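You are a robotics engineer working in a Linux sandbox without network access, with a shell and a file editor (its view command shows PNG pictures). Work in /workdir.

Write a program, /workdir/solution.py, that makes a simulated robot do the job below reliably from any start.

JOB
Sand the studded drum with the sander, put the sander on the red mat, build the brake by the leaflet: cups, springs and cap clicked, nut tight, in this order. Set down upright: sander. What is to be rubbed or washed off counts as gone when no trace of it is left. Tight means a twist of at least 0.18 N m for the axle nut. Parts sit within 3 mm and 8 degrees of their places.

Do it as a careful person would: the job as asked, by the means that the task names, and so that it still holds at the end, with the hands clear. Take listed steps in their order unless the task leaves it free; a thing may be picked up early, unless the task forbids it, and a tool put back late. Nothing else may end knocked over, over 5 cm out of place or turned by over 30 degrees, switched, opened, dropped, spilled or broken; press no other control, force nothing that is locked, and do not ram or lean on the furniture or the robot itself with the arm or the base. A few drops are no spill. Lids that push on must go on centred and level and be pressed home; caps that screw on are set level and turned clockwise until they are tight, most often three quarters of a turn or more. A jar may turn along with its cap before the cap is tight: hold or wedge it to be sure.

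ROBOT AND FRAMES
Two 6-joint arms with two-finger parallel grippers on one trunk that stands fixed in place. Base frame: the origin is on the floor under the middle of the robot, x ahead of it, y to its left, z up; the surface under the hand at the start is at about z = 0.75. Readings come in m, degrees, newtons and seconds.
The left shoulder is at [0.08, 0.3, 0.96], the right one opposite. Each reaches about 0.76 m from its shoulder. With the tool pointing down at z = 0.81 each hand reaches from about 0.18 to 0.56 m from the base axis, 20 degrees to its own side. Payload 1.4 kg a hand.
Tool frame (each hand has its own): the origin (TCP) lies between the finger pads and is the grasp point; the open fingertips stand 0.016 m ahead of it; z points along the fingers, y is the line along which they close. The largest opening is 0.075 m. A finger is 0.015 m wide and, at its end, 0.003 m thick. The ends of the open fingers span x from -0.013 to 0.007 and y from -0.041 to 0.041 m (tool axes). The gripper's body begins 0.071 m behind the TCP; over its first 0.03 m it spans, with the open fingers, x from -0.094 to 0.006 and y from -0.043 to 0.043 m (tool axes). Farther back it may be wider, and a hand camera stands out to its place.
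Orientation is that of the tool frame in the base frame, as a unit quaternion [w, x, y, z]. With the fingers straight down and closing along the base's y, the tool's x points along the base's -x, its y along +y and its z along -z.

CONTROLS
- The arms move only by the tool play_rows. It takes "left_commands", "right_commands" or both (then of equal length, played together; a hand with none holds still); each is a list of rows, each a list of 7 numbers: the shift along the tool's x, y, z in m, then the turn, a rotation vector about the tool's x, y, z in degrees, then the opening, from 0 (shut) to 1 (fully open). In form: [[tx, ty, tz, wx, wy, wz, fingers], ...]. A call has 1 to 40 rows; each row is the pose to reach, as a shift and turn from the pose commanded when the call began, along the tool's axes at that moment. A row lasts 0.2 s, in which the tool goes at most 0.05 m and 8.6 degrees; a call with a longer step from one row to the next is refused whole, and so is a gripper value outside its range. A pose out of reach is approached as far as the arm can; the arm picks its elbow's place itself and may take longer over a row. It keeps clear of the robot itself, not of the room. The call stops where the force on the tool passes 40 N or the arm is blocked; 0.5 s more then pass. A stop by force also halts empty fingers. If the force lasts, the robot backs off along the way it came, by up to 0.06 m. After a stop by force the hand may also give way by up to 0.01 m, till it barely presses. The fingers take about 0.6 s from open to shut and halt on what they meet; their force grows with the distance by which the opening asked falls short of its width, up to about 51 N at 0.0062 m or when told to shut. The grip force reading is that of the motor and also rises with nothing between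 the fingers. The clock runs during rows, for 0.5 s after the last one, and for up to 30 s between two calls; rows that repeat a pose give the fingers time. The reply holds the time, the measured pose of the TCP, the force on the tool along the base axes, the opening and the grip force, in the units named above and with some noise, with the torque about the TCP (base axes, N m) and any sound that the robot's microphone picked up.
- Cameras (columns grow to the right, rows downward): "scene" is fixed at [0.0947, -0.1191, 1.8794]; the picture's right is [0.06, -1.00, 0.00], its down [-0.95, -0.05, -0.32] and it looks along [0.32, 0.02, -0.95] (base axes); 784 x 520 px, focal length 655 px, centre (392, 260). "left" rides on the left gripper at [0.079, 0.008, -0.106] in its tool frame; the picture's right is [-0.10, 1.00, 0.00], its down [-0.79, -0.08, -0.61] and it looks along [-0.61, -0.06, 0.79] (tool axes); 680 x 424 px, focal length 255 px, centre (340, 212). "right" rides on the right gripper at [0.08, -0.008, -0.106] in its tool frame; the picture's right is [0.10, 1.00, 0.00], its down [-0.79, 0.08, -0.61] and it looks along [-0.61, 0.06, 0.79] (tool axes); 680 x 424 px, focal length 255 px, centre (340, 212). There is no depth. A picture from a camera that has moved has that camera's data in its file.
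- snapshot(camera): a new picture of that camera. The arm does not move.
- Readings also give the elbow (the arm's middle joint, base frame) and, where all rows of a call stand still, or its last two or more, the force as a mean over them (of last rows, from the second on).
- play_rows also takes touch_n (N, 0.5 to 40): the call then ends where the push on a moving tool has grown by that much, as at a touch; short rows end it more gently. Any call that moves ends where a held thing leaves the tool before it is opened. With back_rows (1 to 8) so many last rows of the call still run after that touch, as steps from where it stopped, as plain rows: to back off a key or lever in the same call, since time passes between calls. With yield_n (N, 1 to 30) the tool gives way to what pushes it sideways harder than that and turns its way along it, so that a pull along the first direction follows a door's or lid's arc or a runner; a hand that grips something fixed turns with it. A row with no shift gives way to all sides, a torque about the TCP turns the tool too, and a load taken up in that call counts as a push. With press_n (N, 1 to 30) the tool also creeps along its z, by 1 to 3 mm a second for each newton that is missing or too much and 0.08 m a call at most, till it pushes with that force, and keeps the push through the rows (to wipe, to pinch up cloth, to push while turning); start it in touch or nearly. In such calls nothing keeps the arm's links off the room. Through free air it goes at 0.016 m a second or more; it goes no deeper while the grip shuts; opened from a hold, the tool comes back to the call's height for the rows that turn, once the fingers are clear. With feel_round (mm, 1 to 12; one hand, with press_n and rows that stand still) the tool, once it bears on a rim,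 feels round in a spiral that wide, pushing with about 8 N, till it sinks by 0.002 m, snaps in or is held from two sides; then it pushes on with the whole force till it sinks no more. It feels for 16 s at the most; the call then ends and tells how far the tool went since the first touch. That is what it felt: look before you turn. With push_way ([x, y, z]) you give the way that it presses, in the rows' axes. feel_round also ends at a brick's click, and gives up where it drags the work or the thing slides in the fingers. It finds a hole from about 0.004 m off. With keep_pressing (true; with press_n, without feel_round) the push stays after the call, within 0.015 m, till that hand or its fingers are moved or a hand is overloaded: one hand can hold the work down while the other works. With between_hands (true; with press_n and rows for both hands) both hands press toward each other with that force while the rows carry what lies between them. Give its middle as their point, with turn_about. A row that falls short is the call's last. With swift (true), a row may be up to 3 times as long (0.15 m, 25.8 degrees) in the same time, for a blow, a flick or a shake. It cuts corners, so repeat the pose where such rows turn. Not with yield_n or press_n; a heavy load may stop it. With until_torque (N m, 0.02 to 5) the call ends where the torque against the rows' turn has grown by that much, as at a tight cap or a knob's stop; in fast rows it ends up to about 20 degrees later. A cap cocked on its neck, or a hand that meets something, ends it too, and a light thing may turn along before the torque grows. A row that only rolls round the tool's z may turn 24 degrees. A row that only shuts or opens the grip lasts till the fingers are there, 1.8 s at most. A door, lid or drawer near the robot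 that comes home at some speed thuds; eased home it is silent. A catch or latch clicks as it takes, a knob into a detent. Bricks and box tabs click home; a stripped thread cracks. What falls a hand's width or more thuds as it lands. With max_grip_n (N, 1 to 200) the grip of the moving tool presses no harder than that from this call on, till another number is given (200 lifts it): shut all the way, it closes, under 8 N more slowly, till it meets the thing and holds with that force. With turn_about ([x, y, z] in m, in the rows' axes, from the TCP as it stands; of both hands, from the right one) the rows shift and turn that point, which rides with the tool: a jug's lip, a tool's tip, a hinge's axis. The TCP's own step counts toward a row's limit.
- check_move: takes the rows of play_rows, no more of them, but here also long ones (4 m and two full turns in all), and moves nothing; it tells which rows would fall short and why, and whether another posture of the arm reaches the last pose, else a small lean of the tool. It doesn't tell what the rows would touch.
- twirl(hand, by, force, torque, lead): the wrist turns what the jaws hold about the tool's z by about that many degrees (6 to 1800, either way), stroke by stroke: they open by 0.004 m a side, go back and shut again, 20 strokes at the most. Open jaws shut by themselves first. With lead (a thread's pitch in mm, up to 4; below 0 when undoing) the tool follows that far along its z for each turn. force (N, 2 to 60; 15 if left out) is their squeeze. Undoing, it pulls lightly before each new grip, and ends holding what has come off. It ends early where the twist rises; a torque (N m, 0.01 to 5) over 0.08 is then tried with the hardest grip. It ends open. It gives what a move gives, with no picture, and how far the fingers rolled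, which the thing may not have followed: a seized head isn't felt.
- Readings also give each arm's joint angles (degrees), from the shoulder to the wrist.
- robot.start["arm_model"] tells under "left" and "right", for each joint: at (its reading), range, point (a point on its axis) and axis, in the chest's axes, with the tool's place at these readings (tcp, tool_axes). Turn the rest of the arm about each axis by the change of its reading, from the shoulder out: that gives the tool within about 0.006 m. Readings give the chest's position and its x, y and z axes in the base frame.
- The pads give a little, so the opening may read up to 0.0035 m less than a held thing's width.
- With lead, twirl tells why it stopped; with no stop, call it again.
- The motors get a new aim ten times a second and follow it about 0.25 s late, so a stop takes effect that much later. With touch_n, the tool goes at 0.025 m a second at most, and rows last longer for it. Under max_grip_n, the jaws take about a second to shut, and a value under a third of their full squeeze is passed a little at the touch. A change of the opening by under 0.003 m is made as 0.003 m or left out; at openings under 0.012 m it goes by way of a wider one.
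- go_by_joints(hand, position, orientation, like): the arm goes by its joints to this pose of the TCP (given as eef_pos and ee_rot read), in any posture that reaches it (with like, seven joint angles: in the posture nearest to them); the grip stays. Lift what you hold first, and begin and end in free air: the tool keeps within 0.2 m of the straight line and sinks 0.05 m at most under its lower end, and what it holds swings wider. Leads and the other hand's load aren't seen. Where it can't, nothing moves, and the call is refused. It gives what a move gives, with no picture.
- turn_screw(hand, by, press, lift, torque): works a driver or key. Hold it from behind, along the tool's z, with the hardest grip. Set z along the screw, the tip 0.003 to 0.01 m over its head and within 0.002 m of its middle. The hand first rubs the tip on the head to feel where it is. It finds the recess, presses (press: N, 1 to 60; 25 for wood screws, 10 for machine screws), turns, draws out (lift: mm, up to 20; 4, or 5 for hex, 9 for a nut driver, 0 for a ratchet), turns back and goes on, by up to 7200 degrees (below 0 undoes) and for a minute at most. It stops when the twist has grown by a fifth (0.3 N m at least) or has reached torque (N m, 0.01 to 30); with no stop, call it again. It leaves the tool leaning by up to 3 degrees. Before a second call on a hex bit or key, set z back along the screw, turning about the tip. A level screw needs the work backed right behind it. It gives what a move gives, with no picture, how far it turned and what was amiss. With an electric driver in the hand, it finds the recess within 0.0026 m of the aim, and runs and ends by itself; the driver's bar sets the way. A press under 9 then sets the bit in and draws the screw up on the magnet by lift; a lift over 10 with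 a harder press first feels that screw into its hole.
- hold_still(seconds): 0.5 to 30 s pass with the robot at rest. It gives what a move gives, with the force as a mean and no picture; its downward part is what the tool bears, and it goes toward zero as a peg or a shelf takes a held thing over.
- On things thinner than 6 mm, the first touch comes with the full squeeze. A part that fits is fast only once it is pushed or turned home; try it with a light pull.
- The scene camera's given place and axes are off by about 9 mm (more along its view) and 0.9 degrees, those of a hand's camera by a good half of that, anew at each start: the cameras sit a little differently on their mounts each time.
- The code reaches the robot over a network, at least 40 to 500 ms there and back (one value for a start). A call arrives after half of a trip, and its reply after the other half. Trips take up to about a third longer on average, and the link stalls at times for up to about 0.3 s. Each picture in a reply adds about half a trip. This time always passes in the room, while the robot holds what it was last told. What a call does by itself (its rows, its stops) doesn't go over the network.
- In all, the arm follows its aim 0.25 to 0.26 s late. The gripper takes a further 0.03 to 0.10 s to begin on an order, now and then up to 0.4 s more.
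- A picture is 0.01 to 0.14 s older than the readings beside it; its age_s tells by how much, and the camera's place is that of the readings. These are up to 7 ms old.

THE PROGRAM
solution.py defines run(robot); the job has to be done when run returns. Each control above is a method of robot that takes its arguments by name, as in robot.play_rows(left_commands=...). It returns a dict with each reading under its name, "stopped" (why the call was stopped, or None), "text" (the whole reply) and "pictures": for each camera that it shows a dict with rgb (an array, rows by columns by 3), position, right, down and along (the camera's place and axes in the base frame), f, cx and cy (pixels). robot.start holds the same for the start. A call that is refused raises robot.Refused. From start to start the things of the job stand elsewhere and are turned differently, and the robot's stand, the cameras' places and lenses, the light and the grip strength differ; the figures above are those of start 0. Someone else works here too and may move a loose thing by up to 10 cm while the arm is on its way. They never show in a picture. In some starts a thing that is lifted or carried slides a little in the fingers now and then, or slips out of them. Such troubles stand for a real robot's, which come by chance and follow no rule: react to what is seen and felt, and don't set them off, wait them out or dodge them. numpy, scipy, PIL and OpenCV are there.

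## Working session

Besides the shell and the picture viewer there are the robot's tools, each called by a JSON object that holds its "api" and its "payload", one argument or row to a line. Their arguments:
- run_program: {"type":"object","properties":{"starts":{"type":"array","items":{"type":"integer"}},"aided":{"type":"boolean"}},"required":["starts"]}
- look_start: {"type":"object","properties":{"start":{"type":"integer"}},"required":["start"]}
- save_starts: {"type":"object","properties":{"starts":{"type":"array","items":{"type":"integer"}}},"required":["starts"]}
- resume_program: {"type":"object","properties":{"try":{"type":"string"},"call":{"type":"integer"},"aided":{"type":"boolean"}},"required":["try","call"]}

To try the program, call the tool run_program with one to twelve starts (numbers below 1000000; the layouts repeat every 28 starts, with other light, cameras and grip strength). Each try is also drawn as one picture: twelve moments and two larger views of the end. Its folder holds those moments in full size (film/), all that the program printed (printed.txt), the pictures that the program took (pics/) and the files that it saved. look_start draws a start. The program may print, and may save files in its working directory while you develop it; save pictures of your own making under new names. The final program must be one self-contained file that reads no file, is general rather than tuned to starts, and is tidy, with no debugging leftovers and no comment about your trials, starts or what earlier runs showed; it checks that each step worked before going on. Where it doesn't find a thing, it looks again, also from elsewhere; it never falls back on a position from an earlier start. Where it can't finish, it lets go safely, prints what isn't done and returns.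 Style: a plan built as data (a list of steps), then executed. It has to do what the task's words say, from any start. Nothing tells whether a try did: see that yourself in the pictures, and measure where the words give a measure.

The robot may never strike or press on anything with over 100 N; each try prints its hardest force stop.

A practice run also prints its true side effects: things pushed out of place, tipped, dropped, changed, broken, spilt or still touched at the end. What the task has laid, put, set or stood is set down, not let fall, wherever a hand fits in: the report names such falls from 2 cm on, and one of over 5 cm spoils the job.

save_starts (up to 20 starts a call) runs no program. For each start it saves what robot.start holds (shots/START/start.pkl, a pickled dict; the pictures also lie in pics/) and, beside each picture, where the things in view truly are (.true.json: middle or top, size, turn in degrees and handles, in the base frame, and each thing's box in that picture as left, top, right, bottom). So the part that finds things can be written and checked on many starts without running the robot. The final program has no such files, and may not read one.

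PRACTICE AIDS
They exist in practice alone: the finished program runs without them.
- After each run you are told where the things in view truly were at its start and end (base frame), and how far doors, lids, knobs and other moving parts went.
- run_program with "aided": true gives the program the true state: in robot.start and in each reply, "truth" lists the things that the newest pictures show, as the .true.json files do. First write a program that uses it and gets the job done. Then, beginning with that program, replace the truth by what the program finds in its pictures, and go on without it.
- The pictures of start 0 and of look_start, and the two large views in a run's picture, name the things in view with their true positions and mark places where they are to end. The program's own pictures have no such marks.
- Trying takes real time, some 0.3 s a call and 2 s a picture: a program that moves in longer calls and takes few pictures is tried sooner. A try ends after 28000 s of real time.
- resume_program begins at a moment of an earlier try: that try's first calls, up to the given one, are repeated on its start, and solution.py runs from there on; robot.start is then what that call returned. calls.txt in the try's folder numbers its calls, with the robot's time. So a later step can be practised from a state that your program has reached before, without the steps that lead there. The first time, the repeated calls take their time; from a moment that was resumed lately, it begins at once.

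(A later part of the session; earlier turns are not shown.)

{"api": "run_program", "payload": {
  "starts": [112,113,114,115,116,117,118,119,120,121,123,124],
  "aided": true
}}

```text
start 112: the program ran to its end; ended at 788 s after 252 calls; force stops 0; side effects: none; picture: runs/078_start112/film.png
truly, at the start (base frame, m): sander middle [0.367, -0.126, 0.768], turned -90.0 degrees; studded drum middle [0.523, -0.371, 0.798], turned 101.0 degrees; red mat top [0.36, -0.32, 0.755], turned -90.0 degrees; wheel cylinder middle [0.629, 0.152, 0.763], turned 180.0 degrees; relined shoe middle [0.464, 0.366, 0.764], turned 89.0 degrees; wheel bearing middle [0.477, 0.453, 0.756], turned 87.0 degrees; relined shoe middle [0.465, 0.161, 0.764], turned -76.0 degrees; wheel bearing middle [0.388, -0.208, 0.756], turned 142.0 degrees; spacer tube middle [0.457, 0.276, 0.772], turned 149.0 degrees; axle washer middle [0.365, -0.015, 0.763], turned -90.0 degrees; hold-down cup middle [0.32, 0.405, 0.756], turned -104.0 degrees; hold-down cup middle [0.343, 0.332, 0.756], turned -99.0 degrees; return spring middle [0.555, 0.267, 0.754], turned -125.0 degrees; return spring middle [0.724, 0.267, 0.754], turned -31.0 degrees; axle nut middle [0.465, -0.121, 0.756], turned -44.0 degrees; dust cap middle [0.601, 0.418, 0.765], turned -26.0 degrees
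truly, at the end (base frame, m): sander middle [0.357, -0.321, 0.773], turned -91.0 degrees; studded drum middle [0.539, -0.376, 0.798], turned 102.0 degrees; red mat top [0.36, -0.32, 0.755], turned -90.0 degrees; wheel cylinder middle [0.553, 0.198, 0.761], turned 42.0 degrees; relined shoe middle [0.464, 0.366, 0.764], turned 89.0 degrees; wheel bearing middle [0.477, 0.453, 0.756], turned 87.0 degrees; relined shoe middle [0.461, 0.159, 0.764], turned -75.0 degrees; wheel bearing middle [0.388, -0.208, 0.756], turned 142.0 degrees; spacer tube middle [0.457, 0.276, 0.772], turned 149.0 degrees; axle washer middle [0.365, -0.015, 0.763], turned -90.0 degrees; hold-down cup middle [0.32, 0.405, 0.756], turned -104.0 degrees; hold-down cup middle [0.343, 0.332, 0.756], turned -99.0 degrees; return spring middle [0.554, 0.269, 0.754], turned -132.0 degrees; return spring middle [0.724, 0.267, 0.754], turned -31.0 degrees; axle nut middle [0.465, -0.121, 0.756], turned -44.0 degrees; dust cap middle [0.601, 0.418, 0.765], turned -26.0 degrees
set the wheel cylinder in its pocket: the wheel cylinder is not where it should be
set the wheel cylinder in its pocket: the wheel cylinder is out of reach
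set the wheel cylinder in its pocket: the wheel cylinder is out of reach
set the wheel cylinder in its pocket: the wheel cylinder is out of reach
set the wheel cylinder in its pocket: the wheel cylinder is out of reach
set the wheel cylinder in its pocket: the wheel cylinder is out of reach
set the wheel cylinder in its pocket: the wheel cylinder is out of reach
set the wheel cylinder in its pocket: the wheel cylinder is out of reach
set the wheel cylinder in its pocket: the wheel cylinder is out of reach
set the wheel cylinder in its pocket: the wheel cylinder is out of reach
set the wheel cylinder in its pocket: the wheel cylinder is out of reach
set the wheel cylinder in its pocket: the wheel cylinder is out of reach
set the wheel cylinder in its pocket: the wheel cylinder is out of reach
set the wheel cylinder in its pocket: the wheel cylinder is out of reach

start 113: the program ran to its end; ended at 2116 s after 1173 calls; force stops 0; side effects: none; picture: runs/078_start113/film.png
truly, at the start (base frame, m): sander middle [0.335, -0.04, 0.768], turned -12.0 degrees; studded drum middle [0.565, -0.189, 0.798], turned -159.0 degrees; red mat top [0.36, -0.27, 0.755], turned -90.0 degrees; wheel cylinder middle [0.403, -0.074, 0.763], turned 101.0 degrees; relined shoe middle [0.43, 0.446, 0.764], turned 99.0 degrees; wheel bearing middle [0.452, 0.222, 0.756], turned 77.0 degrees; relined shoe middle [0.435, 0.317, 0.764], turned -92.0 degrees; wheel bearing middle [0.374, 0.11, 0.756], turned 39.0 degrees; spacer tube middle [0.3, 0.31, 0.772], turned -127.0 degrees; axle washer middle [0.365, 0.035, 0.763], turned -90.0 degrees; hold-down cup middle [0.336, 0.403, 0.756], turned 92.0 degrees; return spring middle [0.606, 0.207, 0.754], turned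 10.0 degrees; return spring middle [0.738, 0.347, 0.754], turned -35.0 degrees; axle nut middle [0.432, -0.012, 0.756], turned -23.0 degrees; dust cap middle [0.599, 0.395, 0.765], turned 43.0 degrees; cork-lined disc middle [0.455, -0.5, 0.819], turned 0.0 degrees
truly, at the end (base frame, m): sander middle [0.357, -0.27, 0.773], turned -77.0 degrees; studded drum middle [0.545, 0.07, 0.841], turned -134.0 degrees; red mat top [0.36, -0.27, 0.755], turned -90.0 degrees; dust cap middle [0.545, 0.07, 0.898], turned -1.0 degrees; cork-lined disc middle [0.455, -0.59, 0.819], turned 0.0 degrees; cork-lined disc middle [0.455, -0.56, 0.819], turned 0.0 degrees; cork-lined disc middle [0.455, -0.62, 0.819], turned 0.0 degrees; cork-lined disc middle [0.455, -0.53, 0.819], turned 0.0 degrees; steel disc middle [0.455, -0.65, 0.818], turned 90.0 degrees; cork-lined disc middle [0.455, -0.5, 0.819], turned 0.0 degrees; steel disc middle [0.455, -0.68, 0.818], turned 90.0 degrees; steel disc middle [0.455, -0.71, 0.818], turned 90.0 degrees; steel disc middle [0.455, -0.74, 0.818], turned -90.0 degrees
set the wheel cylinder in its pocket: the wheel cylinder is not where it should be
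click the near spring in: the spring was out of reach and has been drawn nearer
click the near spring in: the spring was out of reach and has been drawn nearer

start 114: the program ran to its end; ended at 2204 s after 1314 calls; force stops 0; side effects: none; picture: runs/078_start114/film.png
truly, at the start (base frame, m): sander middle [0.227, -0.125, 0.768], turned -100.0 degrees; studded drum middle [0.456, -0.133, 0.798], turned -69.0 degrees; wheel cylinder middle [0.223, 0.292, 0.763], turned -157.0 degrees; relined shoe middle [0.345, 0.468, 0.764], turned 118.0 degrees; wheel bearing middle [0.207, 0.11, 0.756], turned -92.0 degrees; relined shoe middle [0.334, 0.321, 0.764], turned -86.0 degrees; wheel bearing middle [0.27, 0.219, 0.756], turned 85.0 degrees; spacer tube middle [0.297, -0.008, 0.772], turned 30.0 degrees; axle washer middle [0.265, 0.085, 0.763], turned -90.0 degrees; hold-down cup middle [0.225, 0.497, 0.756], turned 74.0 degrees; hold-down cup middle [0.237, 0.41, 0.756], turned -74.0 degrees; return spring middle [0.47, 0.283, 0.754], turned 177.0 degrees; return spring middle [0.423, 0.251, 0.754], turned -15.0 degrees; axle nut middle [0.202, -0.002, 0.756], turned 58.0 degrees; dust cap middle [0.552, 0.442, 0.765], turned 35.0 degrees; cork-lined disc middle [0.355, -0.45, 0.819], turned 0.0 degrees
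truly, at the end (base frame, m): studded drum middle [0.445, 0.12, 0.841], turned -49.0 degrees; dust cap middle [0.445, 0.12, 0.898], turned -8.0 degrees; cork-lined disc middle [0.355, -0.57, 0.819], turned 0.0 degrees; steel disc middle [0.355, -0.6, 0.818], turned 90.0 degrees; cork-lined disc middle [0.355, -0.54, 0.819], turned 0.0 degrees; steel disc middle [0.355, -0.63, 0.818], turned 90.0 degrees; cork-lined disc middle [0.355, -0.51, 0.819], turned 0.0 degrees; steel disc middle [0.355, -0.66, 0.818], turned 90.0 degrees; cork-lined disc middle [0.355, -0.48, 0.819], turned 0.0 degrees; steel disc middle [0.355, -0.69, 0.818], turned -90.0 degrees; cork-lined disc middle [0.355, -0.45, 0.819], turned 0.0 degrees
slide the inner bearing down the spindle: something is in the way at the bearing
press the outer bearing into the hub: the bearing is not where it should be
press the outer bearing into the hub: the bearing is not where it should be
press the outer bearing into the hub: the bearing does not go home
lay the washer on: the washer is not where it should be
lay the washer on: the washer is not where it should be
set the nut on the spindle: the left hand was held up on its way

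start 115: the program ran to its end; ended at 2562 s after 1321 calls; force stops 1, the hardest at 40 N; side effects: none; picture: runs/078_start115/film.png
truly, at the start (base frame, m): sander middle [0.309, 0.084, 0.768], turned 87.0 degrees; studded drum middle [0.5, -0.048, 0.798], turned 147.0 degrees; red mat top [0.31, -0.12, 0.755], turned -90.0 degrees; wheel cylinder middle [0.509, 0.333, 0.763], turned -20.0 degrees; relined shoe middle [0.441, 0.582, 0.764], turned 89.0 degrees; wheel bearing middle [0.313, 0.341, 0.756], turned -170.0 degrees; relined shoe middle [0.429, 0.457, 0.764], turned -84.0 degrees; wheel bearing middle [0.396, 0.377, 0.756], turned -172.0 degrees; spacer tube middle [0.253, 0.275, 0.772], turned -36.0 degrees; axle washer middle [0.315, 0.185, 0.763], turned -90.0 degrees; hold-down cup middle [0.337, 0.534, 0.756], turned 82.0 degrees; hold-down cup middle [0.274, 0.476, 0.756], turned -118.0 degrees; return spring middle [0.596, 0.339, 0.754], turned -1.0 degrees; return spring middle [0.599, 0.506, 0.754], turned -13.0 degrees; axle nut middle [0.258, 0.131, 0.756], turned -68.0 degrees; dust cap middle [0.565, 0.577, 0.765], turned 91.0 degrees
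truly, at the end (base frame, m): sander middle [0.306, -0.122, 0.773], turned 134.0 degrees; studded drum middle [0.495, 0.22, 0.841], turned 136.0 degrees; red mat top [0.31, -0.12, 0.755], turned -90.0 degrees; dust cap middle [0.495, 0.22, 0.898], turned 47.0 degrees; steel disc middle [0.405, -0.59, 0.818], turned -90.0 degrees; steel disc middle [0.405, -0.56, 0.818], turned 90.0 degrees; steel disc middle [0.405, -0.53, 0.818], turned 90.0 degrees; steel disc middle [0.405, -0.5, 0.818], turned 90.0 degrees; cork-lined disc middle [0.405, -0.47, 0.819], turned 0.0 degrees; cork-lined disc middle [0.405, -0.44, 0.819], turned 0.0 degrees; cork-lined disc middle [0.405, -0.41, 0.819], turned 0.0 degrees; cork-lined disc middle [0.405, -0.38, 0.819], turned 0.0 degrees; cork-lined disc middle [0.405, -0.35, 0.819], turned 0.0 degrees
find the things: the wheel cylinder is nowhere to be seen
click the right cup on: the cup is not where it should be
click the near spring in: the spring is not where it should be
press the outer bearing into the hub: the bearing does not go home
press the outer bearing into the hub: the bearing does not go home

start 116: the program ran to its end; ended at 1950 s after 1170 calls; force stops 0; side effects: none; picture: runs/078_start116/film.png
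truly, at the start (base frame, m): sander middle [0.358, -0.043, 0.768], turned -68.0 degrees; studded drum middle [0.544, -0.273, 0.798], turned 36.0 degrees; red mat top [0.41, -0.22, 0.755], turned -90.0 degrees; wheel cylinder middle [0.39, 0.324, 0.763], turned 3.0 degrees; relined shoe middle [0.528, 0.503, 0.764], turned 96.0 degrees; wheel bearing middle [0.36, 0.486, 0.756], turned 12.0 degrees; relined shoe middle [0.498, 0.281, 0.764], turned 2.0 degrees; wheel bearing middle [0.36, 0.151, 0.756], turned 179.0 degrees; spacer tube middle [0.589, -0.022, 0.772], turned -118.0 degrees; axle washer middle [0.415, 0.085, 0.763], turned -90.0 degrees; hold-down cup middle [0.454, 0.414, 0.756], turned -64.0 degrees; hold-down cup middle [0.363, 0.398, 0.756], turned 105.0 degrees; return spring middle [0.651, 0.357, 0.754], turned -7.0 degrees; return spring middle [0.68, 0.239, 0.754], turned 98.0 degrees; axle nut middle [0.419, 0.01, 0.756], turned -68.0 degrees; dust cap middle [0.769, 0.375, 0.765], turned 109.0 degrees
truly, at the end (base frame, m): sander middle [0.406, -0.222, 0.773], turned -77.0 degrees; studded drum middle [0.595, 0.12, 0.841], turned 37.0 degrees; red mat top [0.41, -0.22, 0.755], turned -90.0 degrees; wheel bearing middle [0.595, 0.12, 0.883], turned -35.0 degrees; axle nut middle [0.595, 0.12, 0.898], turned -94.0 degrees; dust cap middle [0.769, 0.375, 0.765], turned 109.0 degrees; cork-lined disc middle [0.505, -0.57, 0.819], turned 0.0 degrees; steel disc middle [0.505, -0.6, 0.818], turned 90.0 degrees; cork-lined disc middle [0.505, -0.54, 0.819], turned 0.0 degrees; steel disc middle [0.505, -0.63, 0.818], turned 90.0 degrees; cork-lined disc middle [0.505, -0.51, 0.819], turned 0.0 degrees; steel disc middle [0.505, -0.66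, 0.818], turned 90.0 degrees; cork-lined disc middle [0.505, -0.48, 0.819], turned 0.0 degrees; steel disc middle [0.505, -0.69, 0.818], turned -90.0 degrees; cork-lined disc middle [0.505, -0.45, 0.819], turned 0.0 degrees
click the far spring in: the spring was out of reach and has been drawn nearer
click the cap on: the cap is not where it should be
click the cap on: the cap is nowhere to be seen

start 117: the program ran to its end; ended at 1978 s after 1250 calls; force stops 0; side effects: none; picture: runs/078_start117/film.png
truly, at the start (base frame, m): sander middle [0.331, -0.212, 0.768], turned -19.0 degrees; studded drum middle [0.573, -0.327, 0.798], turned -104.0 degrees; red mat top [0.36, -0.32, 0.755], turned -90.0 degrees; wheel cylinder middle [0.497, 0.185, 0.763], turned 38.0 degrees; relined shoe middle [0.434, 0.408, 0.764], turned 83.0 degrees; wheel bearing middle [0.406, 0.076, 0.756], turned 166.0 degrees; relined shoe middle [0.468, 0.292, 0.764], turned -115.0 degrees; wheel bearing middle [0.404, 0.175, 0.756], turned -71.0 degrees; spacer tube middle [0.308, 0.246, 0.772], turned 95.0 degrees; axle washer middle [0.365, -0.015, 0.763], turned -90.0 degrees; hold-down cup middle [0.297, 0.437, 0.756], turned -68.0 degrees; hold-down cup middle [0.368, 0.334, 0.756], turned -149.0 degrees; return spring middle [0.585, 0.22, 0.762], turned -90.0 degrees; return spring middle [0.648, 0.183, 0.754], turned 56.0 degrees; axle nut middle [0.391, -0.14, 0.756], turned -106.0 degrees; dust cap middle [0.711, 0.34, 0.765], turned 123.0 degrees
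truly, at the end (base frame, m): sander middle [0.356, -0.321, 0.773], turned -91.0 degrees; studded drum middle [0.545, 0.02, 0.841], turned -124.0 degrees; red mat top [0.36, -0.32, 0.755], turned -90.0 degrees; dust cap middle [0.545, 0.02, 0.898], turned 95.0 degrees; cork-lined disc middle [0.455, -0.58, 0.819], turned 0.0 degrees; cork-lined disc middle [0.455, -0.55, 0.819], turned 0.0 degrees; cork-lined disc middle [0.455, -0.61, 0.819], turned 0.0 degrees; cork-lined disc middle [0.455, -0.64, 0.819], turned 0.0 degrees; cork-lined disc middle [0.455, -0.67, 0.819], turned 0.0 degrees; steel disc middle [0.455, -0.7, 0.818], turned 90.0 degrees; steel disc middle [0.455, -0.73, 0.818], turned 90.0 degrees; steel disc middle [0.455, -0.76, 0.818], turned 90.0 degrees; steel disc middle [0.455, -0.79, 0.818], turned -90.0 degrees
set the wheel cylinder in its pocket: the wheel cylinder is not where it should be
click the left cup on: the cup is not where it should be
lower the drum over the shoes: the drum is not where it should be

start 118: the program ran to its end; ended at 2008 s after 1299 calls; force stops 0; side effects: none; picture: runs/078_start118/film.png
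truly, at the start (base frame, m): sander middle [0.333, -0.004, 0.768], turned 89.0 degrees; studded drum middle [0.525, -0.188, 0.798], turned 90.0 degrees; red mat top [0.31, -0.22, 0.755], turned -90.0 degrees; wheel cylinder middle [0.454, -0.064, 0.763], turned -2.0 degrees; relined shoe middle [0.428, 0.486, 0.764], turned 91.0 degrees; wheel bearing middle [0.314, 0.484, 0.756], turned -94.0 degrees; relined shoe middle [0.429, 0.392, 0.764], turned -92.0 degrees; wheel bearing middle [0.361, 0.151, 0.756], turned 123.0 degrees; spacer tube middle [0.297, 0.225, 0.772], turned 79.0 degrees; axle washer middle [0.315, 0.085, 0.763], turned -90.0 degrees; hold-down cup middle [0.321, 0.427, 0.756], turned -10.0 degrees; hold-down cup middle [0.418, 0.312, 0.756], turned -56.0 degrees; return spring middle [0.491, 0.283, 0.754], turned 58.0 degrees; return spring middle [0.595, 0.32, 0.762], turned -90.0 degrees; axle nut middle [0.488, 0.001, 0.756], turned -101.0 degrees; dust cap middle [0.564, 0.453, 0.765], turned -28.0 degrees
truly, at the end (base frame, m): sander middle [0.307, -0.223, 0.773], turned 119.0 degrees; studded drum middle [0.495, 0.12, 0.841], turned 53.0 degrees; dust cap middle [0.495, 0.12, 0.898], turned -56.0 degrees; cork-lined disc middle [0.405, -0.57, 0.819], turned 0.0 degrees; steel disc middle [0.405, -0.6, 0.818], turned 90.0 degrees; cork-lined disc middle [0.405, -0.54, 0.819], turned 0.0 degrees; steel disc middle [0.405, -0.63, 0.818], turned 90.0 degrees; cork-lined disc middle [0.405, -0.51, 0.819], turned 0.0 degrees; steel disc middle [0.405, -0.66, 0.818], turned 90.0 degrees; cork-lined disc middle [0.405, -0.48, 0.819], turned 0.0 degrees; steel disc middle [0.405, -0.69, 0.818], turned -90.0 degrees; cork-lined disc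 middle [0.405, -0.45, 0.819], turned 0.0 degrees
click the near spring in: the spring sat askew
click the near spring in: something is in the way at the spring
press the outer bearing into the hub: the bearing is not where it should be

start 119: the program ran to its end; ended at 1144 s after 670 calls; force stops 0; side effects: none; picture: runs/078_start119/film.png
truly, at the start (base frame, m): sander middle [0.37, -0.052, 0.768], turned -5.0 degrees; studded drum middle [0.547, -0.283, 0.798], turned -92.0 degrees; red mat top [0.36, -0.27, 0.755], turned -90.0 degrees; wheel cylinder middle [0.516, 0.245, 0.763], turned 56.0 degrees; relined shoe middle [0.45, 0.443, 0.764], turned 104.0 degrees; wheel bearing middle [0.601, 0.178, 0.756], turned 94.0 degrees; relined shoe middle [0.415, 0.173, 0.764], turned 165.0 degrees; wheel bearing middle [0.323, 0.175, 0.756], turned 84.0 degrees; spacer tube middle [0.652, -0.104, 0.772], turned 76.0 degrees; axle washer middle [0.365, 0.035, 0.763], turned -90.0 degrees; hold-down cup middle [0.354, 0.423, 0.756], turned -5.0 degrees; hold-down cup middle [0.321, 0.264, 0.756], turned 78.0 degrees; return spring middle [0.585, 0.27, 0.762], turned -90.0 degrees; return spring middle [0.645, 0.27, 0.762], turned -90.0 degrees; axle nut middle [0.525, -0.121, 0.756], turned 42.0 degrees; dust cap middle [0.713, 0.447, 0.765], turned 67.0 degrees
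truly, at the end (base frame, m): sander middle [0.355, -0.27, 0.773], turned -91.0 degrees; studded drum middle [0.569, -0.294, 0.798], turned -98.0 degrees; red mat top [0.36, -0.27, 0.755], turned -90.0 degrees; wheel cylinder middle [0.601, 0.07, 0.809], turned 90.0 degrees; relined shoe middle [0.545, 0.109, 0.809], turned 90.0 degrees; wheel bearing middle [0.601, 0.178, 0.756], turned 94.0 degrees; relined shoe middle [0.545, 0.032, 0.809], turned -90.0 degrees; wheel bearing middle [0.323, 0.175, 0.756], turned 84.0 degrees; spacer tube middle [0.652, -0.104, 0.772], turned 76.0 degrees; axle washer middle [0.365, 0.035, 0.763], turned -90.0 degrees; hold-down cup middle [0.545, 0.126, 0.817], turned -127.0 degrees; hold-down cup middle [0.545, 0.014, 0.817], turned 96.0 degrees; return spring middle [0.582, 0.07, 0.812], turned -89.0 degrees; return spring middle [0.508, 0.07, 0.812], turned 90.0 degrees; axle nut middle [0.525, -0.121, 0.756], turned 42.0 degrees; dust cap middle [0.713, 0.447, 0.765], turned 67.0 degrees
click the near spring in: the spring is not where it should be
slide the inner bearing down the spindle: something is in the way at the bearing
slide the inner bearing down the spindle: something is in the way at the bearing
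slide the inner bearing down the spindle: something is in the way at the bearing
slide the inner bearing down the spindle: something is in the way at the bearing
slide the inner bearing down the spindle: something is in the way at the bearing
slide the inner bearing down the spindle: something is in the way at the bearing
slide the inner bearing down the spindle: something is in the way at the bearing
slide the inner bearing down the spindle: something is in the way at the bearing
slide the inner bearing down the spindle: something is in the way at the bearing
slide the inner bearing down the spindle: something is in the way at the bearing
slide the inner bearing down the spindle: something is in the way at the bearing
slide the inner bearing down the spindle: something is in the way at the bearing
slide the inner bearing down the spindle: something is in the way at the bearing
slide the inner bearing down the spindle: something is in the way at the bearing

start 120: the program ran to its end; ended at 2166 s after 1258 calls; force stops 0; side effects: none; picture: runs/078_start120/film.png
truly, at the start (base frame, m): sander middle [0.327, -0.13, 0.768], turned -166.0 degrees; studded drum middle [0.518, -0.31, 0.798], turned 7.0 degrees; red mat top [0.31, -0.32, 0.755], turned -90.0 degrees; wheel cylinder middle [0.772, 0.255, 0.763], turned -157.0 degrees; relined shoe middle [0.452, 0.379, 0.764], turned 111.0 degrees; wheel bearing middle [0.279, 0.096, 0.756], turned -62.0 degrees; relined shoe middle [0.432, 0.153, 0.764], turned -82.0 degrees; wheel bearing middle [0.363, 0.069, 0.756], turned 17.0 degrees; spacer tube middle [0.34, -0.209, 0.772], turned 151.0 degrees; axle washer middle [0.315, -0.015, 0.763], turned -90.0 degrees; hold-down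 cup middle [0.331, 0.441, 0.756], turned 160.0 degrees; hold-down cup middle [0.432, 0.237, 0.756], turned 101.0 degrees; return spring middle [0.614, 0.287, 0.754], turned 171.0 degrees; return spring middle [0.588, 0.141, 0.754], turned -126.0 degrees; axle nut middle [0.395, -0.142, 0.756], turned -48.0 degrees; dust cap middle [0.706, 0.373, 0.765], turned 19.0 degrees
truly, at the end (base frame, m): sander middle [0.307, -0.32, 0.773], turned 29.0 degrees; studded drum middle [0.495, 0.02, 0.841], turned -41.0 degrees; red mat top [0.31, -0.32, 0.755], turned -90.0 degrees; dust cap middle [0.495, 0.02, 0.898], turned -39.0 degrees; cork-lined disc middle [0.405, -0.58, 0.819], turned 0.0 degrees; cork-lined disc middle [0.405, -0.61, 0.819], turned 0.0 degrees; cork-lined disc middle [0.405, -0.55, 0.819], turned 0.0 degrees; cork-lined disc middle [0.405, -0.64, 0.819], turned 0.0 degrees; cork-lined disc middle [0.405, -0.67, 0.819], turned 0.0 degrees; steel disc middle [0.405, -0.7, 0.818], turned 90.0 degrees; steel disc middle [0.405, -0.73, 0.818], turned 90.0 degrees; steel disc middle [0.405, -0.76, 0.818], turned 90.0 degrees; steel disc middle [0.405, -0.79, 0.818], turned -90.0 degrees
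click the far spring in: the spring is not where it should be
click the far spring in: the spring is not where it should be
click the far spring in: the spring is not where it should be
click the far spring in: the spring is not where it should be
lower the drum over the shoes: the nut is not where it should be
click the cap on: the cap is not where it should be

start 121: the program ran to its end; ended at 1772 s after 1079 calls; force stops 0; side effects: none; picture: runs/078_start121/film.png
truly, at the start (base frame, m): sander middle [0.325, -0.17, 0.768], turned -1.0 degrees; studded drum middle [0.511, -0.27, 0.798], turned -90.0 degrees; red mat top [0.31, -0.32, 0.755], turned -90.0 degrees; wheel cylinder middle [0.757, 0.262, 0.763], turned 131.0 degrees; relined shoe middle [0.438, 0.381, 0.764], turned 91.0 degrees; wheel bearing middle [0.464, 0.267, 0.756], turned 11.0 degrees; relined shoe middle [0.364, 0.144, 0.764], turned -84.0 degrees; wheel bearing middle [0.338, 0.287, 0.756], turned 98.0 degrees; spacer tube middle [0.28, 0.307, 0.772], turned -141.0 degrees; axle washer middle [0.315, -0.015, 0.763], turned -90.0 degrees; hold-down cup middle [0.335, 0.417, 0.756], turned -149.0 degrees; hold-down cup middle [0.353, 0.217, 0.756], turned 95.0 degrees; return spring middle [0.549, 0.322, 0.754], turned 123.0 degrees; axle nut middle [0.366, -0.085, 0.756], turned 124.0 degrees; dust cap middle [0.64, 0.38, 0.765], turned 82.0 degrees; cork-lined disc middle [0.405, -0.55, 0.819], turned 0.0 degrees
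truly, at the end (base frame, m): sander middle [0.307, -0.319, 0.773], turned -166.0 degrees; studded drum middle [0.495, 0.02, 0.841], turned -134.0 degrees; red mat top [0.31, -0.32, 0.755], turned -90.0 degrees; dust cap middle [0.495, 0.02, 0.898], turned 36.0 degrees; cork-lined disc middle [0.405, -0.58, 0.819], turned 0.0 degrees; cork-lined disc middle [0.405, -0.61, 0.819], turned 0.0 degrees; cork-lined disc middle [0.405, -0.55, 0.819], turned 0.0 degrees; cork-lined disc middle [0.405, -0.64, 0.819], turned 0.0 degrees; cork-lined disc middle [0.405, -0.67, 0.819], turned 0.0 degrees; steel disc middle [0.405, -0.7, 0.818], turned 90.0 degrees; steel disc middle [0.405, -0.73, 0.818], turned 90.0 degrees; steel disc middle [0.405, -0.76, 0.818], turned 90.0 degrees; steel disc middle [0.405, -0.79, 0.818], turned -90.0 degrees
click the cap on: the cap is not where it should be

start 123: the program ran to its end; ended at 2072 s after 1132 calls; force stops 0; side effects: none; picture: runs/078_start123/film.png
truly, at the start (base frame, m): sander middle [0.303, -0.164, 0.768], turned 72.0 degrees; studded drum middle [0.463, -0.282, 0.798], turned 15.0 degrees; red mat top [0.31, -0.32, 0.755], turned -90.0 degrees; wheel cylinder middle [0.39, 0.173, 0.763], turned 35.0 degrees; relined shoe middle [0.436, 0.403, 0.764], turned 92.0 degrees; wheel bearing middle [0.298, 0.224, 0.756], turned -130.0 degrees; relined shoe middle [0.422, 0.261, 0.764], turned -89.0 degrees; wheel bearing middle [0.31, 0.131, 0.756], turned -16.0 degrees; spacer tube middle [0.374, -0.06, 0.772], turned 21.0 degrees; axle washer middle [0.315, -0.015, 0.763], turned -90.0 degrees; hold-down cup middle [0.279, 0.388, 0.756], turned 13.0 degrees; hold-down cup middle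 [0.368, 0.336, 0.756], turned 126.0 degrees; return spring middle [0.597, 0.32, 0.754], turned -168.0 degrees; return spring middle [0.6, 0.106, 0.754], turned 71.0 degrees; axle nut middle [0.387, -0.115, 0.756], turned -12.0 degrees; dust cap middle [0.689, 0.398, 0.765], turned -70.0 degrees
truly, at the end (base frame, m): sander middle [0.31, -0.321, 0.773], turned 90.0 degrees; studded drum middle [0.495, 0.02, 0.841], turned 29.0 degrees; red mat top [0.31, -0.32, 0.755], turned -90.0 degrees; dust cap middle [0.495, 0.02, 0.898], turned -113.0 degrees; cork-lined disc middle [0.405, -0.58, 0.819], turned 0.0 degrees; cork-lined disc middle [0.405, -0.61, 0.819], turned 0.0 degrees; cork-lined disc middle [0.405, -0.55, 0.819], turned 0.0 degrees; cork-lined disc middle [0.405, -0.64, 0.819], turned 0.0 degrees; cork-lined disc middle [0.405, -0.67, 0.819], turned 0.0 degrees; steel disc middle [0.405, -0.7, 0.818], turned 90.0 degrees; steel disc middle [0.405, -0.73, 0.818], turned 90.0 degrees; steel disc middle [0.405, -0.76, 0.818], turned 90.0 degrees; steel disc middle [0.405, -0.79, 0.818], turned -90.0 degrees

start 124: the program ran to its end; ended at 596 s after 213 calls; force stops 0; side effects: br emery tipped; picture: runs/078_start124/film.png
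truly, at the start (base frame, m): sander middle [0.342, -0.161, 0.768], turned 21.0 degrees; studded drum middle [0.506, -0.179, 0.798], turned -5.0 degrees; red mat top [0.31, -0.27, 0.755], turned -90.0 degrees; wheel cylinder middle [0.662, 0.298, 0.763], turned -84.0 degrees; relined shoe middle [0.408, 0.42, 0.764], turned 93.0 degrees; wheel bearing middle [0.362, 0.114, 0.756], turned -60.0 degrees; relined shoe middle [0.346, 0.216, 0.764], turned -100.0 degrees; wheel bearing middle [0.462, 0.496, 0.756], turned 99.0 degrees; spacer tube middle [0.303, -0.087, 0.772], turned 164.0 degrees; axle washer middle [0.315, 0.035, 0.763], turned -90.0 degrees; hold-down cup middle [0.297, 0.428, 0.756], turned -84.0 degrees; hold-down cup middle [0.279, 0.368, 0.756], turned -89.0 degrees; return spring middle [0.495, 0.218, 0.754], turned -54.0 degrees; return spring middle [0.609, 0.118, 0.754], turned 95.0 degrees; axle nut middle [0.371, -0.07, 0.756], turned -109.0 degrees; dust cap middle [0.588, 0.382, 0.765], turned -96.0 degrees
truly, at the end (base frame, m): sander middle [0.355, -0.177, 0.766], turned 180.0 degrees; studded drum middle [0.524, -0.179, 0.798], turned -7.0 degrees; red mat top [0.31, -0.27, 0.755], turned -90.0 degrees; wheel cylinder middle [0.662, 0.298, 0.763], turned -84.0 degrees; relined shoe middle [0.408, 0.42, 0.764], turned 93.0 degrees; wheel bearing middle [0.362, 0.114, 0.756], turned -60.0 degrees; relined shoe middle [0.346, 0.216, 0.764], turned -100.0 degrees; wheel bearing middle [0.462, 0.496, 0.756], turned 99.0 degrees; spacer tube middle [0.303, -0.087, 0.772], turned 164.0 degrees; axle washer middle [0.315, 0.035, 0.763], turned -90.0 degrees; hold-down cup middle [0.297, 0.428, 0.756], turned -84.0 degrees; hold-down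 cup middle [0.279, 0.368, 0.756], turned -89.0 degrees; return spring middle [0.495, 0.218, 0.754], turned -54.0 degrees; return spring middle [0.609, 0.118, 0.754], turned 95.0 degrees; axle nut middle [0.371, -0.07, 0.756], turned -109.0 degrees; dust cap middle [0.588, 0.382, 0.765], turned -96.0 degrees
put the sander on the red mat: the sander is not where it should be
put the sander on the red mat: the sander is not where it should be
put the sander on the red mat: the sander is nowhere to be seen
```

```bash
cd /workdir; for r in runs/078_*; do echo $r; grep -E "FAILED|END" $r/log.txt | cut -c1-170 | uniq -f1 -c | head -12; done
```

```text
runs/078_start112
      1 [170] FAILED set the wheel cylinder in its pocket the wheel cylinder is not where it should be fit:3111 insert:3056 fetch:1868 set_down:1816 travel:1425 move:1435 follow:
     13 [180] FAILED set the wheel cylinder in its pocket the wheel cylinder is out of reach stand_up:1888 fetch:1862
      1 [252] END failed 3 the wheel cylinder is out of reach
runs/078_start113
      1 [151] FAILED set the wheel cylinder in its pocket the wheel cylinder is not where it should be fit:3111 insert:3056 fetch:1864 take:1777 grip:1714 close_on:1695 look:1690
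      2 [438] FAILED click the near spring in the spring was out of reach and has been drawn nearer fit:3111 insert:3056 fetch:1855 tug:1762
      1 [1173] END ok
runs/078_start114
      1 [486] FAILED slide the inner bearing down the spindle something is in the way at the bearing fit:3111 insert:3056 fetch:1864 take:1777 grip:1714 close_on:1702
      2 [829] FAILED press the outer bearing into the hub the bearing is not where it should be fit:3111 insert:3056 fetch:1864 take:1777 grip:1714 close_on:1697 look:1690
      1 [906] FAILED press the outer bearing into the hub the bearing does not go home fit:3112 press_home:3099
      2 [968] FAILED lay the washer on the washer is not where it should be fit:3111 insert:3056 fetch:1864 take:1780 go:984 follow:975 play:919 check_hold:935
      1 [1036] FAILED set the nut on the spindle the left hand was held up on its way fit:3111 insert:3059 run:2038 enter:1989 approach:1965 travel:1425 move:1438
      1 [1314] END ok
runs/078_start115
      1 [114] FAILED find the things the wheel cylinder is nowhere to be seen survey:2980 seek:2854
      1 [395] FAILED click the right cup on the cup is not where it should be fit:3111 insert:3056 fetch:1864 take:1777 grip:1714 close_on:1697 look:1690
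      1 [542] FAILED click the near spring in the spring is not where it should be fit:3111 insert:3056 fetch:1864 take:1777 grip:1718
      2 [957] FAILED press the outer bearing into the hub the bearing does not go home fit:3112 press_home:3099
      1 [1321] END ok
runs/078_start116
      1 [359] FAILED click the far spring in the spring was out of reach and has been drawn nearer fit:3111 insert:3056 fetch:1855 tug:1762
      1 [1127] FAILED click the cap on the cap is not where it should be fit:3111 insert:3056 fetch:1864 take:1777 grip:1714 close_on:1697 look:1690
      1 [1170] FAILED click the cap on the cap is nowhere to be seen find_again:2886
      1 [1170] END failed 17 the cap is nowhere to be seen
runs/078_start117
      1 [167] FAILED set the wheel cylinder in its pocket the wheel cylinder is not where it should be fit:3111 insert:3056 fetch:1864 take:1780 go:984 follow:975 play:919 check_
      1 [345] FAILED click the left cup on the cup is not where it should be fit:3111 insert:3056 fetch:1864 take:1780 go:984 follow:975 play:919 check_hold:935
      1 [725] FAILED lower the drum over the shoes the drum is not where it should be fit_drum:3138 run:2038 enter:1989 approach:2422 go:2379 step:2358
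      1 [1250] END ok
runs/078_start118
      1 [451] FAILED click the near spring in the spring sat askew fit:3112 press_home:3084 check_seat:3051
      1 [468] FAILED click the near spring in something is in the way at the spring fit:3111 insert:3056 fetch:1864 take:1777 grip:1714 close_on:1702
      1 [932] FAILED press the outer bearing into the hub the bearing is not where it should be fit:3111 insert:3059 run:2038 enter:1989 approach:1965 travel:1425 move:1435 follo
      1 [1299] END ok
runs/078_start119
      1 [347] FAILED click the near spring in the spring is not where it should be fit:3111 insert:3056 fetch:1864 take:1777 grip:1718
     14 [462] FAILED slide the inner bearing down the spindle something is in the way at the bearing fit:3111 insert:3056 fetch:1864 take:1777 grip:1714 close_on:1702
      1 [670] END failed 10 something is in the way at the bearing
runs/078_start120
      1 [394] FAILED click the far spring in the spring is not where it should be fit:3111 insert:3056 fetch:1864 take:1780 go:984 follow:975 play:919 check_hold:935
      3 [415] FAILED click the far spring in the spring is not where it should be fit:3111 insert:3056 fetch:1864 take:1777 grip:1718
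      1 [635] FAILED lower the drum over the shoes the nut is not where it should be fit_drum:3129 bring_drum_near:3119 put_aside:1880 fetch:1864 take:1777 grip:1714 close_on:169
      1 [1223] FAILED click the cap on the cap is not where it should be fit:3111 insert:3056 fetch:1864 take:1777 grip:1718
      1 [1258] END ok
runs/078_start121
      1 [1041] FAILED click the cap on the cap is not where it should be fit:3111 insert:3056 fetch:1864 take:1780 go:984 follow:975 play:919 check_hold:935
      1 [1079] END ok
runs/078_start123
      1 [1132] END ok
runs/078_start124
      1 [131] FAILED put the sander on the red mat the sander is not where it should be put_sander_on_mat:3009 set_down:1811 travel:1425 move:1435 follow:975 play:919 check_hold:
      1 [170] FAILED put the sander on the red mat the sander is not where it should be stand_up:1889 set_down:1828
      1 [213] FAILED put the sander on the red mat the sander is nowhere to be seen find_again:2886
      1 [213] END failed 2 the sander is nowhere to be seen
```

```bash
cd /workdir; tmp/lg 078_112 150 260 "" 190 | tail -70
```

```text
[208] look l plate:0.74/326 f0.76 s1.0 
[209] moved l 24 0.2 2.0
[210] look s plate:0.63/808 f0.63 s0.5 
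[210] again 0 cylinder True 1.92 [552.8 197.7 10.6]
[210] perched True 2.00 [552.3 199.4 -0.1 -2.7 8.3 -138 ]
[210] FAILED set the cylinder in its pocket the cylinder is out of reach stand_up:1888 fetch:1862
[211] moved l 24 2.4 5.3
[212] look l plate:0.69/735 f0.82 s1.8 
[213] moved l 8 0.1 1.6
[214] look l plate:0.74/321 f0.74 s1.6 
[215] moved l 24 0.3 1.6
[216] look s plate:0.62/808 f0.62 s0.4 
[216] again 0 cylinder True 1.92 [552.8 197.8 10.6]
[216] perched True 2.00 [552.3 199.4 -0.4 -3 8.8 -138.1]
[216] FAILED set the cylinder in its pocket the cylinder is out of reach stand_up:1888 fetch:1862
[217] moved l 24 0.7 2.5
[218] look l plate:0.68/741 f0.81 s0.9 
[219] moved l 8 0.4 3.2
[220] look l plate:0.73/333 f0.77 s1.1 
[221] moved l 24 0.7 2.6
[222] look s plate:0.62/808 f0.62 s0.3 
[222] again 0 cylinder True 1.91 [553.4 197.7 10.6]
[222] perched True 1.99 [552.7 199.1 -0.5 -3.1 7.3 -138.6]
[222] FAILED set the cylinder in its pocket the cylinder is out of reach stand_up:1888 fetch:1862
[223] moved l 24 1.7 3.3
[224] look l plate:0.69/738 f0.82 s1.1 
[225] moved l 8 0.4 1.9
[226] look l plate:0.73/328 f0.77 s1.0 
[227] moved l 24 0.3 2.2
[228] look s plate:0.62/808 f0.62 s0.4 
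[228] again 0 cylinder True 1.92 [553.2 197.9 10.6]
[228] perched True 2.01 [552.3 199.4 -0.3 -3.7 8.4 -138.7]
[228] FAILED set the cylinder in its pocket the cylinder is out of reach stand_up:1888 fetch:1862
[229] moved l 24 0.6 0.9
[230] look l plate:0.69/743 f0.82 s0.9 
[231] moved l 8 0.3 1.1
[232] look l plate:0.73/330 f0.77 s0.7 
[233] moved l 24 0.8 4.0
[234] look s plate:0.62/808 f0.62 s0.3 
[234] again 0 cylinder True 1.92 [553.3 197.7 10.6]
[234] perched True 2.00 [552.5 199.2 -0.5 -3.2 8.4 -138.2]
[234] FAILED set the cylinder in its pocket the cylinder is out of reach stand_up:1888 fetch:1862
[235] moved l 24 0.7 2.4
[236] look l plate:0.69/740 f0.82 s0.8 
[237] moved l 8 0.2 1.0
[238] look l plate:0.73/328 f0.77 s1.0 
[239] moved l 24 0.3 2.5
[240] look s plate:0.62/808 f0.62 s0.3 
[240] again 0 cylinder True 1.93 [553.3 197.8 10.6]
[240] perched True 2.01 [552.6 199.2 -0.3 -3 7.5 -138.5]
[240] FAILED set the cylinder in its pocket the cylinder is out of reach stand_up:1888 fetch:1862
[241] moved l 24 0.5 3.1
[242] look l plate:0.69/743 f0.82 s1.0 
[243] moved l 8 0.5 1.5
[244] look l plate:0.73/333 f0.77 s1.1 
[245] moved l 24 0.4 3.0
[246] look s plate:0.63/808 f0.63 s0.3 
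[246] again 0 cylinder True 1.90 [553.4 197.8 10.6]
[246] perched True 1.99 [552.5 199.4 -0 -3.1 8 -139 ]
[246] FAILED set the cylinder in its pocket the cylinder is out of reach stand_up:1888 fetch:1862
[247] moved l 24 0.6 1.4
[248] look l plate:0.69/746 f0.82 s1.5 
[249] moved l 8 0.4 2.1
[250] look l plate:0.74/324 f0.75 s0.9 
[251] moved l 24 0.7 4.0
[252] look s plate:0.63/808 f0.63 s0.3 
[252] again 0 cylinder True 1.92 [553.1 197.7 10.6]
[252] perched True 2.00 [552.1 199.3 -0 -3.4 8.4 -138.5]
[252] FAILED set the cylinder in its pocket the cylinder is out of reach stand_up:1888 fetch:1862
[252] END failed 3 the cylinder is out of reach
```

```bash
cd /workdir; tmp/lg 078_112 150 182 "" 220; cat src/p_find.py | head -200
```

```text
[150] look r red mat:0.81/116 f0.83 s1.5 
[151] moved r 2 0.6 4.5
[152] look r sander:0.77/157 f0.83 s1.4 
[155] down [-2.3 -0.6 -0.1] [-1.3 0.2 5.6]
[159] look r sander:0.75/158 f0.76 s2.0 
[159] saved before 3 159
[159] STEP 3 set the cylinder in its pocket t 205.5 cpu 53.3
[159] route cylinder 3.8 43 l33@[628 153 0]:0.7 l33@[515 -23 45]:-0.0 l38@[515 -23 45]:-0.0 l38@[601 20 45]:0.9
[160] moved r 16 0.3 1.1
[161] moved l 30 0.7 5.1
[162] look l cylinder:0.70/163 f0.83 s0.9 
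[164] look l cylinder:0.70/160 f0.83 s2.5 
[167] took cylinder left off [-0.3 -1 0.6 -0 -0.2 -0.1] opening 20.9 [0.4 -1.2 0.4]
[169] look l cylinder:0.78/125 f0.83 s1.7 
[169] route cylinder 3.2 9 l1@[625 157 27]:0.0 l1@[515 -23 45]:-0.0 l37@[515 -23 45]:-0.0 l37@[601 20 45]:1.0
[170] HEARD thud
[170] FAILED set the cylinder in its pocket the cylinder is not where it should be fit:3111 insert:3056 fetch:1868 set_down:1816 travel:1425 move:1435 follow:975 play:919 check_hold:935
[175] moved l 8 0.9 2.8
[176] look l plate:0.72/648 f0.79 s1.4 
[177] moved l 14 0.4 2.1
[178] look l plate:0.71/138 f0.83 s0.8 
[179] moved l 26 0.6 1.6
[180] look s plate:0.63/808 f0.63 s0.7 
[180] again 0 cylinder False 1.89 [549.4 200.6 13.1]
[180] perched True 1.97 [551.3 200.4 1.9 -2.9 10.9 -137.2]
[180] FAILED set the cylinder in its pocket the cylinder is out of reach stand_up:1888 fetch:1862
[181] moved l 24 0.7 1.8
[182] look l plate:0.69/745 f0.82 s1.3 


# ---------------------------------------------------------------------------------------------
# Finding: a kind's paint is sought all over the bench, and the best places are tried by its edges.
# ---------------------------------------------------------------------------------------------

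CELL_SIZE, PROBES = 3.0, 80


@functools.cache
def probes(kind, lie):
    """For each paint: points of a lying thing that have it, and points just round the thing."""
    points = apply(lying(kind, lie), kind.points)
    low, high = points[:, :2].min(0) - 12, points[:, :2].max(0) + 12
    plan = np.mgrid[low[0]:high[0]:1.5, low[1]:high[1]:1.5].reshape(2, -1).T
    distances, nearest = cKDTree(points[:, :2]).query(plan)
    around = np.c_[plan, points[nearest, 2]][(distances > 6) & (distances < 8)]
    ends = np.abs(kind.points[:, 0]) > kind.waist
    parts = {kind.paint: points[~ends], "dark": points[ends]} if ends.any() else {kind.paint: points}
    return {paint: [group[np.linspace(0, len(group) - 1, PROBES).astype(int)] for group in (part, around)]
            for paint, part in parts.items()}


def lying(kind, lie):
    """A thing's pose with its middle over the origin; lie 0 is on the bench, 1 on a fixture."""
    return shift(*-apply(kind.lies[lie], kind.middle)[:2]) @ kind.lies[lie]


class View:
    """A picture from a known place. doubt: about that place, in degrees."""

    def __init__(self, picture, eye, hiders, doubt=0.5):
        self.picture, self.eye, self.hiders, self.doubt = picture, eye, hiders, doubt

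    def uncovered(self, faces):
        """Which pixels are clear of some triangles."""
        faces, covered = apply(inv(self.eye), faces), np.zeros(self.picture.rgb.shape[:2], np.uint8)
        for corners in self.picture.project(faces[(faces[..., 2] > 5).all(1)]).clip(-9000, 9000).astype(np.int32):
            cv2.fillConvexPoly(covered, corners, 1)
        return cv2.dilate(covered, np.ones((5, 5), np.uint8)) == 0


class Search:
    """Looks for things within a box on the bench, given in some frame, in some views."""

    doubt = np.array([10, 10, 0.3, 0.05, 0.05, 8])   # about a place that the paint shows

    def __init__(self, frame, area, views, known=()):
        self.grid, self.size = frame @ shift(*area[0]), ((area[2] - area[0]) / CELL_SIZE).astype(int)
        self.views, self.faces = [], [NO_FACES]
        for view in views:
            view.open = view.uncovered(view.hiders)
            view.weights = self.weights(view).astype(np.float32)
            weights = view.weights * self.chart(view, view.open, 0)
            if weights.sum() > 300:
                colours = np.log(view.picture.smooth + 8)
                view.colours = colours - np.median(self.chart(view, colours, 0)[weights > 0.2 * weights.max()], 0)
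                self.views.append(view)
        self.fixtures, self.taken = np.zeros((2, *self.size), np.uint8)
        for thing in known:
            self.note(thing.kind, thing.pose)

    def note(self, kind, pose):
        """Takes a known thing into account."""
        faces, fixture = apply(pose, kind.shape.faces), kind in FIXTURES
        for corners in (apply(inv(self.grid), faces[faces[..., 2].min(1) < 50])[..., 1::-1] / CELL_SIZE).round():
            cv2.fillConvexPoly(self.fixtures if fixture else self.taken, corners.astype(np.int32), 1)
        if not fixture:
            self.faces.append(faces)
            for view in self.views:
                view.open &= view.uncovered(faces)

    def berths(self, kind):
        """The ways in which a thing may rest: its lie, the height of its floor, and where it can do so."""
        roomy = ndimage.distance_transform_edt(1 - self.taken) * CELL_SIZE > min(np.ptp(kind.points[:, :2], axis=0).min() / 2, 10)
        return [(lie, 0, roomy & (self.fixtures == lie)) for lie in range(len(kind.lies))]

    def spots(self, view, height):
        """Maps (row, column, 1) of the grid at a height to the camera's frame."""
        return (inv(view.eye) @ self.grid @ shift(z=height))[:3, [0, 1, 3]] * [CELL_SIZE, CELL_SIZE, 1]

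    def chart(self, view, image, height):
        lens = np.r_[np.c_[view.picture.focal * np.eye(2), view.picture.centre], [UP]]
        return cv2.warpPerspective(image.astype(np.float32), (lens @ self.spots(view, height))[:, [1, 0, 2]],
                                   tuple(self.size[::-1]), flags=cv2.INTER_LINEAR | cv2.WARP_INVERSE_MAP)

    def weights(self, view):
        """How sharply a view shows each place: pixels to the mm, up to 1."""
        depth = np.tensordot(self.spots(view, 0)[2], [*np.indices(self.size), np.ones(self.size)], 1)
        return np.where(depth > 50, view.picture.focal * np.sqrt(view.eye[2, 3] / depth.clip(50) ** 3), 0).clip(0, 1)

    def candidates(self, kind, count):
        """The poses at which the paint best fills the thing and stays out of what is round it."""
        reach = np.linalg.norm(kind.points[:, :2] - kind.middle[:2], axis=1).max()
        margin = int((reach + 16) / CELL_SIZE) + 2

        @functools.cache
        def likeness(paint, view):
            mixes = [view.colours @ np.float32(PAINTS[name]) for name in paint.split()]
            return np.dstack([np.maximum.reduce(mixes).clip(0, 1) * view.open, view.open])

        @functools.cache
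        def layer(paint, level):
            sums = sum(self.chart(view, likeness(paint, view), 6 * level) * view.weights[..., None] for view in self.views)
            patches = cv2.morphologyEx(sums[..., 0] / (sums[..., 1] + 0.15), cv2.MORPH_TOPHAT, np.ones((2 * margin - 7,) * 2))
            return np.pad(patches, margin)

        def mean(paint, points):
            cells = np.round(points / [CELL_SIZE, CELL_SIZE, 6] + [margin, margin, 0]).astype(int)
            return sum(layer(paint, level)[i:i + self.size[0], j:j + self.size[1]] for i, j, level in cells) / len(cells)

        def score(lie, pose):
            parts = [mean(paint, apply(pose, inside)) - mean(paint, apply(pose, around))
                     for paint, (inside, around) in probes(kind, lie).items()]
            return np.clip(parts, 0, None).prod(0) ** (1 / len(parts))

        tries = [(lie, shift(z=floor) @ rz(yaw), where)
                 for lie, floor, where in self.berths(kind) for yaw in yaws_to_try(kind, kind.lies[lie])]
        scores = np.array([score(lie, pose) * where for lie, pose, where in tries], np.float32)
        found = []
        for _ in range(count):
            k, i, j = np.unravel_index(scores.argmax(), scores.shape)
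            lie, pose, _ = tries[k]
            found.append((float(scores[k, i, j]), self.grid @ shift(i * CELL_SIZE, j * CELL_SIZE) @ pose @ lying(kind, lie)))
            alike = [other[:3, 0] @ pose[:3, 0] > 0.8 for _, other, _ in tries]
            near = int(reach / CELL_SIZE / 2) + 3
            scores[alike, max(i - near, 0):i + near + 1, max(j - near, 0):j + near + 1] = -1
        return found

    def clearest(self, kind, pose, count):
        points = apply(pose, kind.points[::len(kind.points) // 60])
        merits = []
        for view in self.views:
            seen = apply(inv(view.eye), points)
            shown = view.picture.shows(seen) & (view.picture.sample(view.picture.project(seen)[None], np.uint8(view.open))[0] > 0)
            merits.append(shown.mean() ** 2 * view.picture.focal / np.linalg.norm(seen.mean(0)))
        return [self.views[k] for k in np.argsort(merits)[::-1][:count] if merits[k] > 0.2 * max(merits)]

    def tried(self, kind, pose):
        """A pose made exact by the edges in the clearest views, and the share of the edges that were met."""
        belief, met, count = Belief(), 0.0, 10
        thing, astray = Thing(belief, kind, pose, self.doubt), min(np.ptp(kind.points[:, :2], axis=0).max() / 10, 15)
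        for view in self.clearest(kind, pose, 3):
            belief.reset(view, [2, 2, 2] + [view.doubt] * 3)
            camera = functools.partial(belief.stepped, key=view, pose=view.eye, pivot=view.eye)
            reach, astray = view.picture.focal * (view.doubt / 40 + astray / np.linalg.norm((view.eye - pose)[:3, 3])), 0
            fit = belief.fit(view.picture, camera, [thing.sight], np.concatenate([view.hiders, *self.faces]), round(reach))
            belief.accept(fit)
            if kind is SPRING:
                unroll(thing, view.picture, camera(belief.mean)[0], thing.pose, np.concatenate([view.hiders, *self.faces]))
            met, count = met + fit.scores[0] * fit.counts[0] * np.exp(-fit.surprise ** 2 / 100), count + fit.counts[0]
        return met / count, thing.pose

    def find(self, kinds, count=4):
        """The best find of one of some kinds, as its merit, kind and pose."""
        finds = [(paint, kind, pose) for kind in kinds for paint, pose in self.candidates(kind, count * kind.faint)]
        best = max(paint for paint, _, _ in finds)
        tries = [(paint + 0.2 * (kind.faint - 1), kind, *self.tried(kind, pose @ nearby))
                 for paint, kind, pose in finds if paint >= 0.6 * best / kind.faint for nearby in kind.nearby]
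        paint, kind, edges, pose = max(tries, key=lambda found: found[0] + 2 * found[2])
        self.last = sorted([(round(t[0], 2), round(float(t[2]), 2)) for t in tries], key=lambda t: -t[0] - 2 * t[1])[:3]
        return paint + 2 * edges, kind, pose


class Rummage(Search):
    """Looks for a thing that may have come down askew and on top of others."""

    doubt = np.array([10, 10, 4, 8, 8, 8])

    def __init__(self, spot, views, known, name):
        super().__init__(shift(*spot[:2]), box(-120, 120, -120, 120), views, [thing for thing in known if thing.kind.name == name])
        self.faces += [apply(thing.pose, thing.kind.shape.faces) for thing in known]
        spindle = np.concatenate([NO_FACES] + [apply(thing.pose, SPINDLE.faces) for thing in known if thing.kind is PLATE])
        for view in self.views:
            view.open &= view.uncovered(spindle)
        points = np.concatenate([apply(inv(self.grid) @ thing.pose, thing.kind.points) for thing in known])
        self.tops = np.zeros(self.size + 2)
        np.maximum.at(self.tops, tuple(np.clip(points[:, :2] / CELL_SIZE + 1.5, 0, self.size + 1).astype(int).T), points[:, 2])
        self.tops = self.tops[1:-1, 1:-1]

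    def berths(self, kind):
        highest = ndimage.maximum_filter(self.tops, int(np.ptp(kind.points, axis=0).max() / CELL_SIZE))
        lowest = ndimage.minimum_filter(self.tops, 5)
        return [(0, floor, (highest > floor - 4) & (lowest < floor + 8)) for floor in np.arange(0, min(highest.max(), 140) + 4, 6)]


def yaws_to_try(kind, lie):
    if len(kind.turns) > 6 or kind in (PLATE, DRUM):
        return [0]
    if kind is LEAFLET:
        return np.arange(-66, 67, 6)   # it faces the robot
    return np.arange(0, 360 / (len(kind.turns) if lean(lie) < 1 else 1), 15)
```

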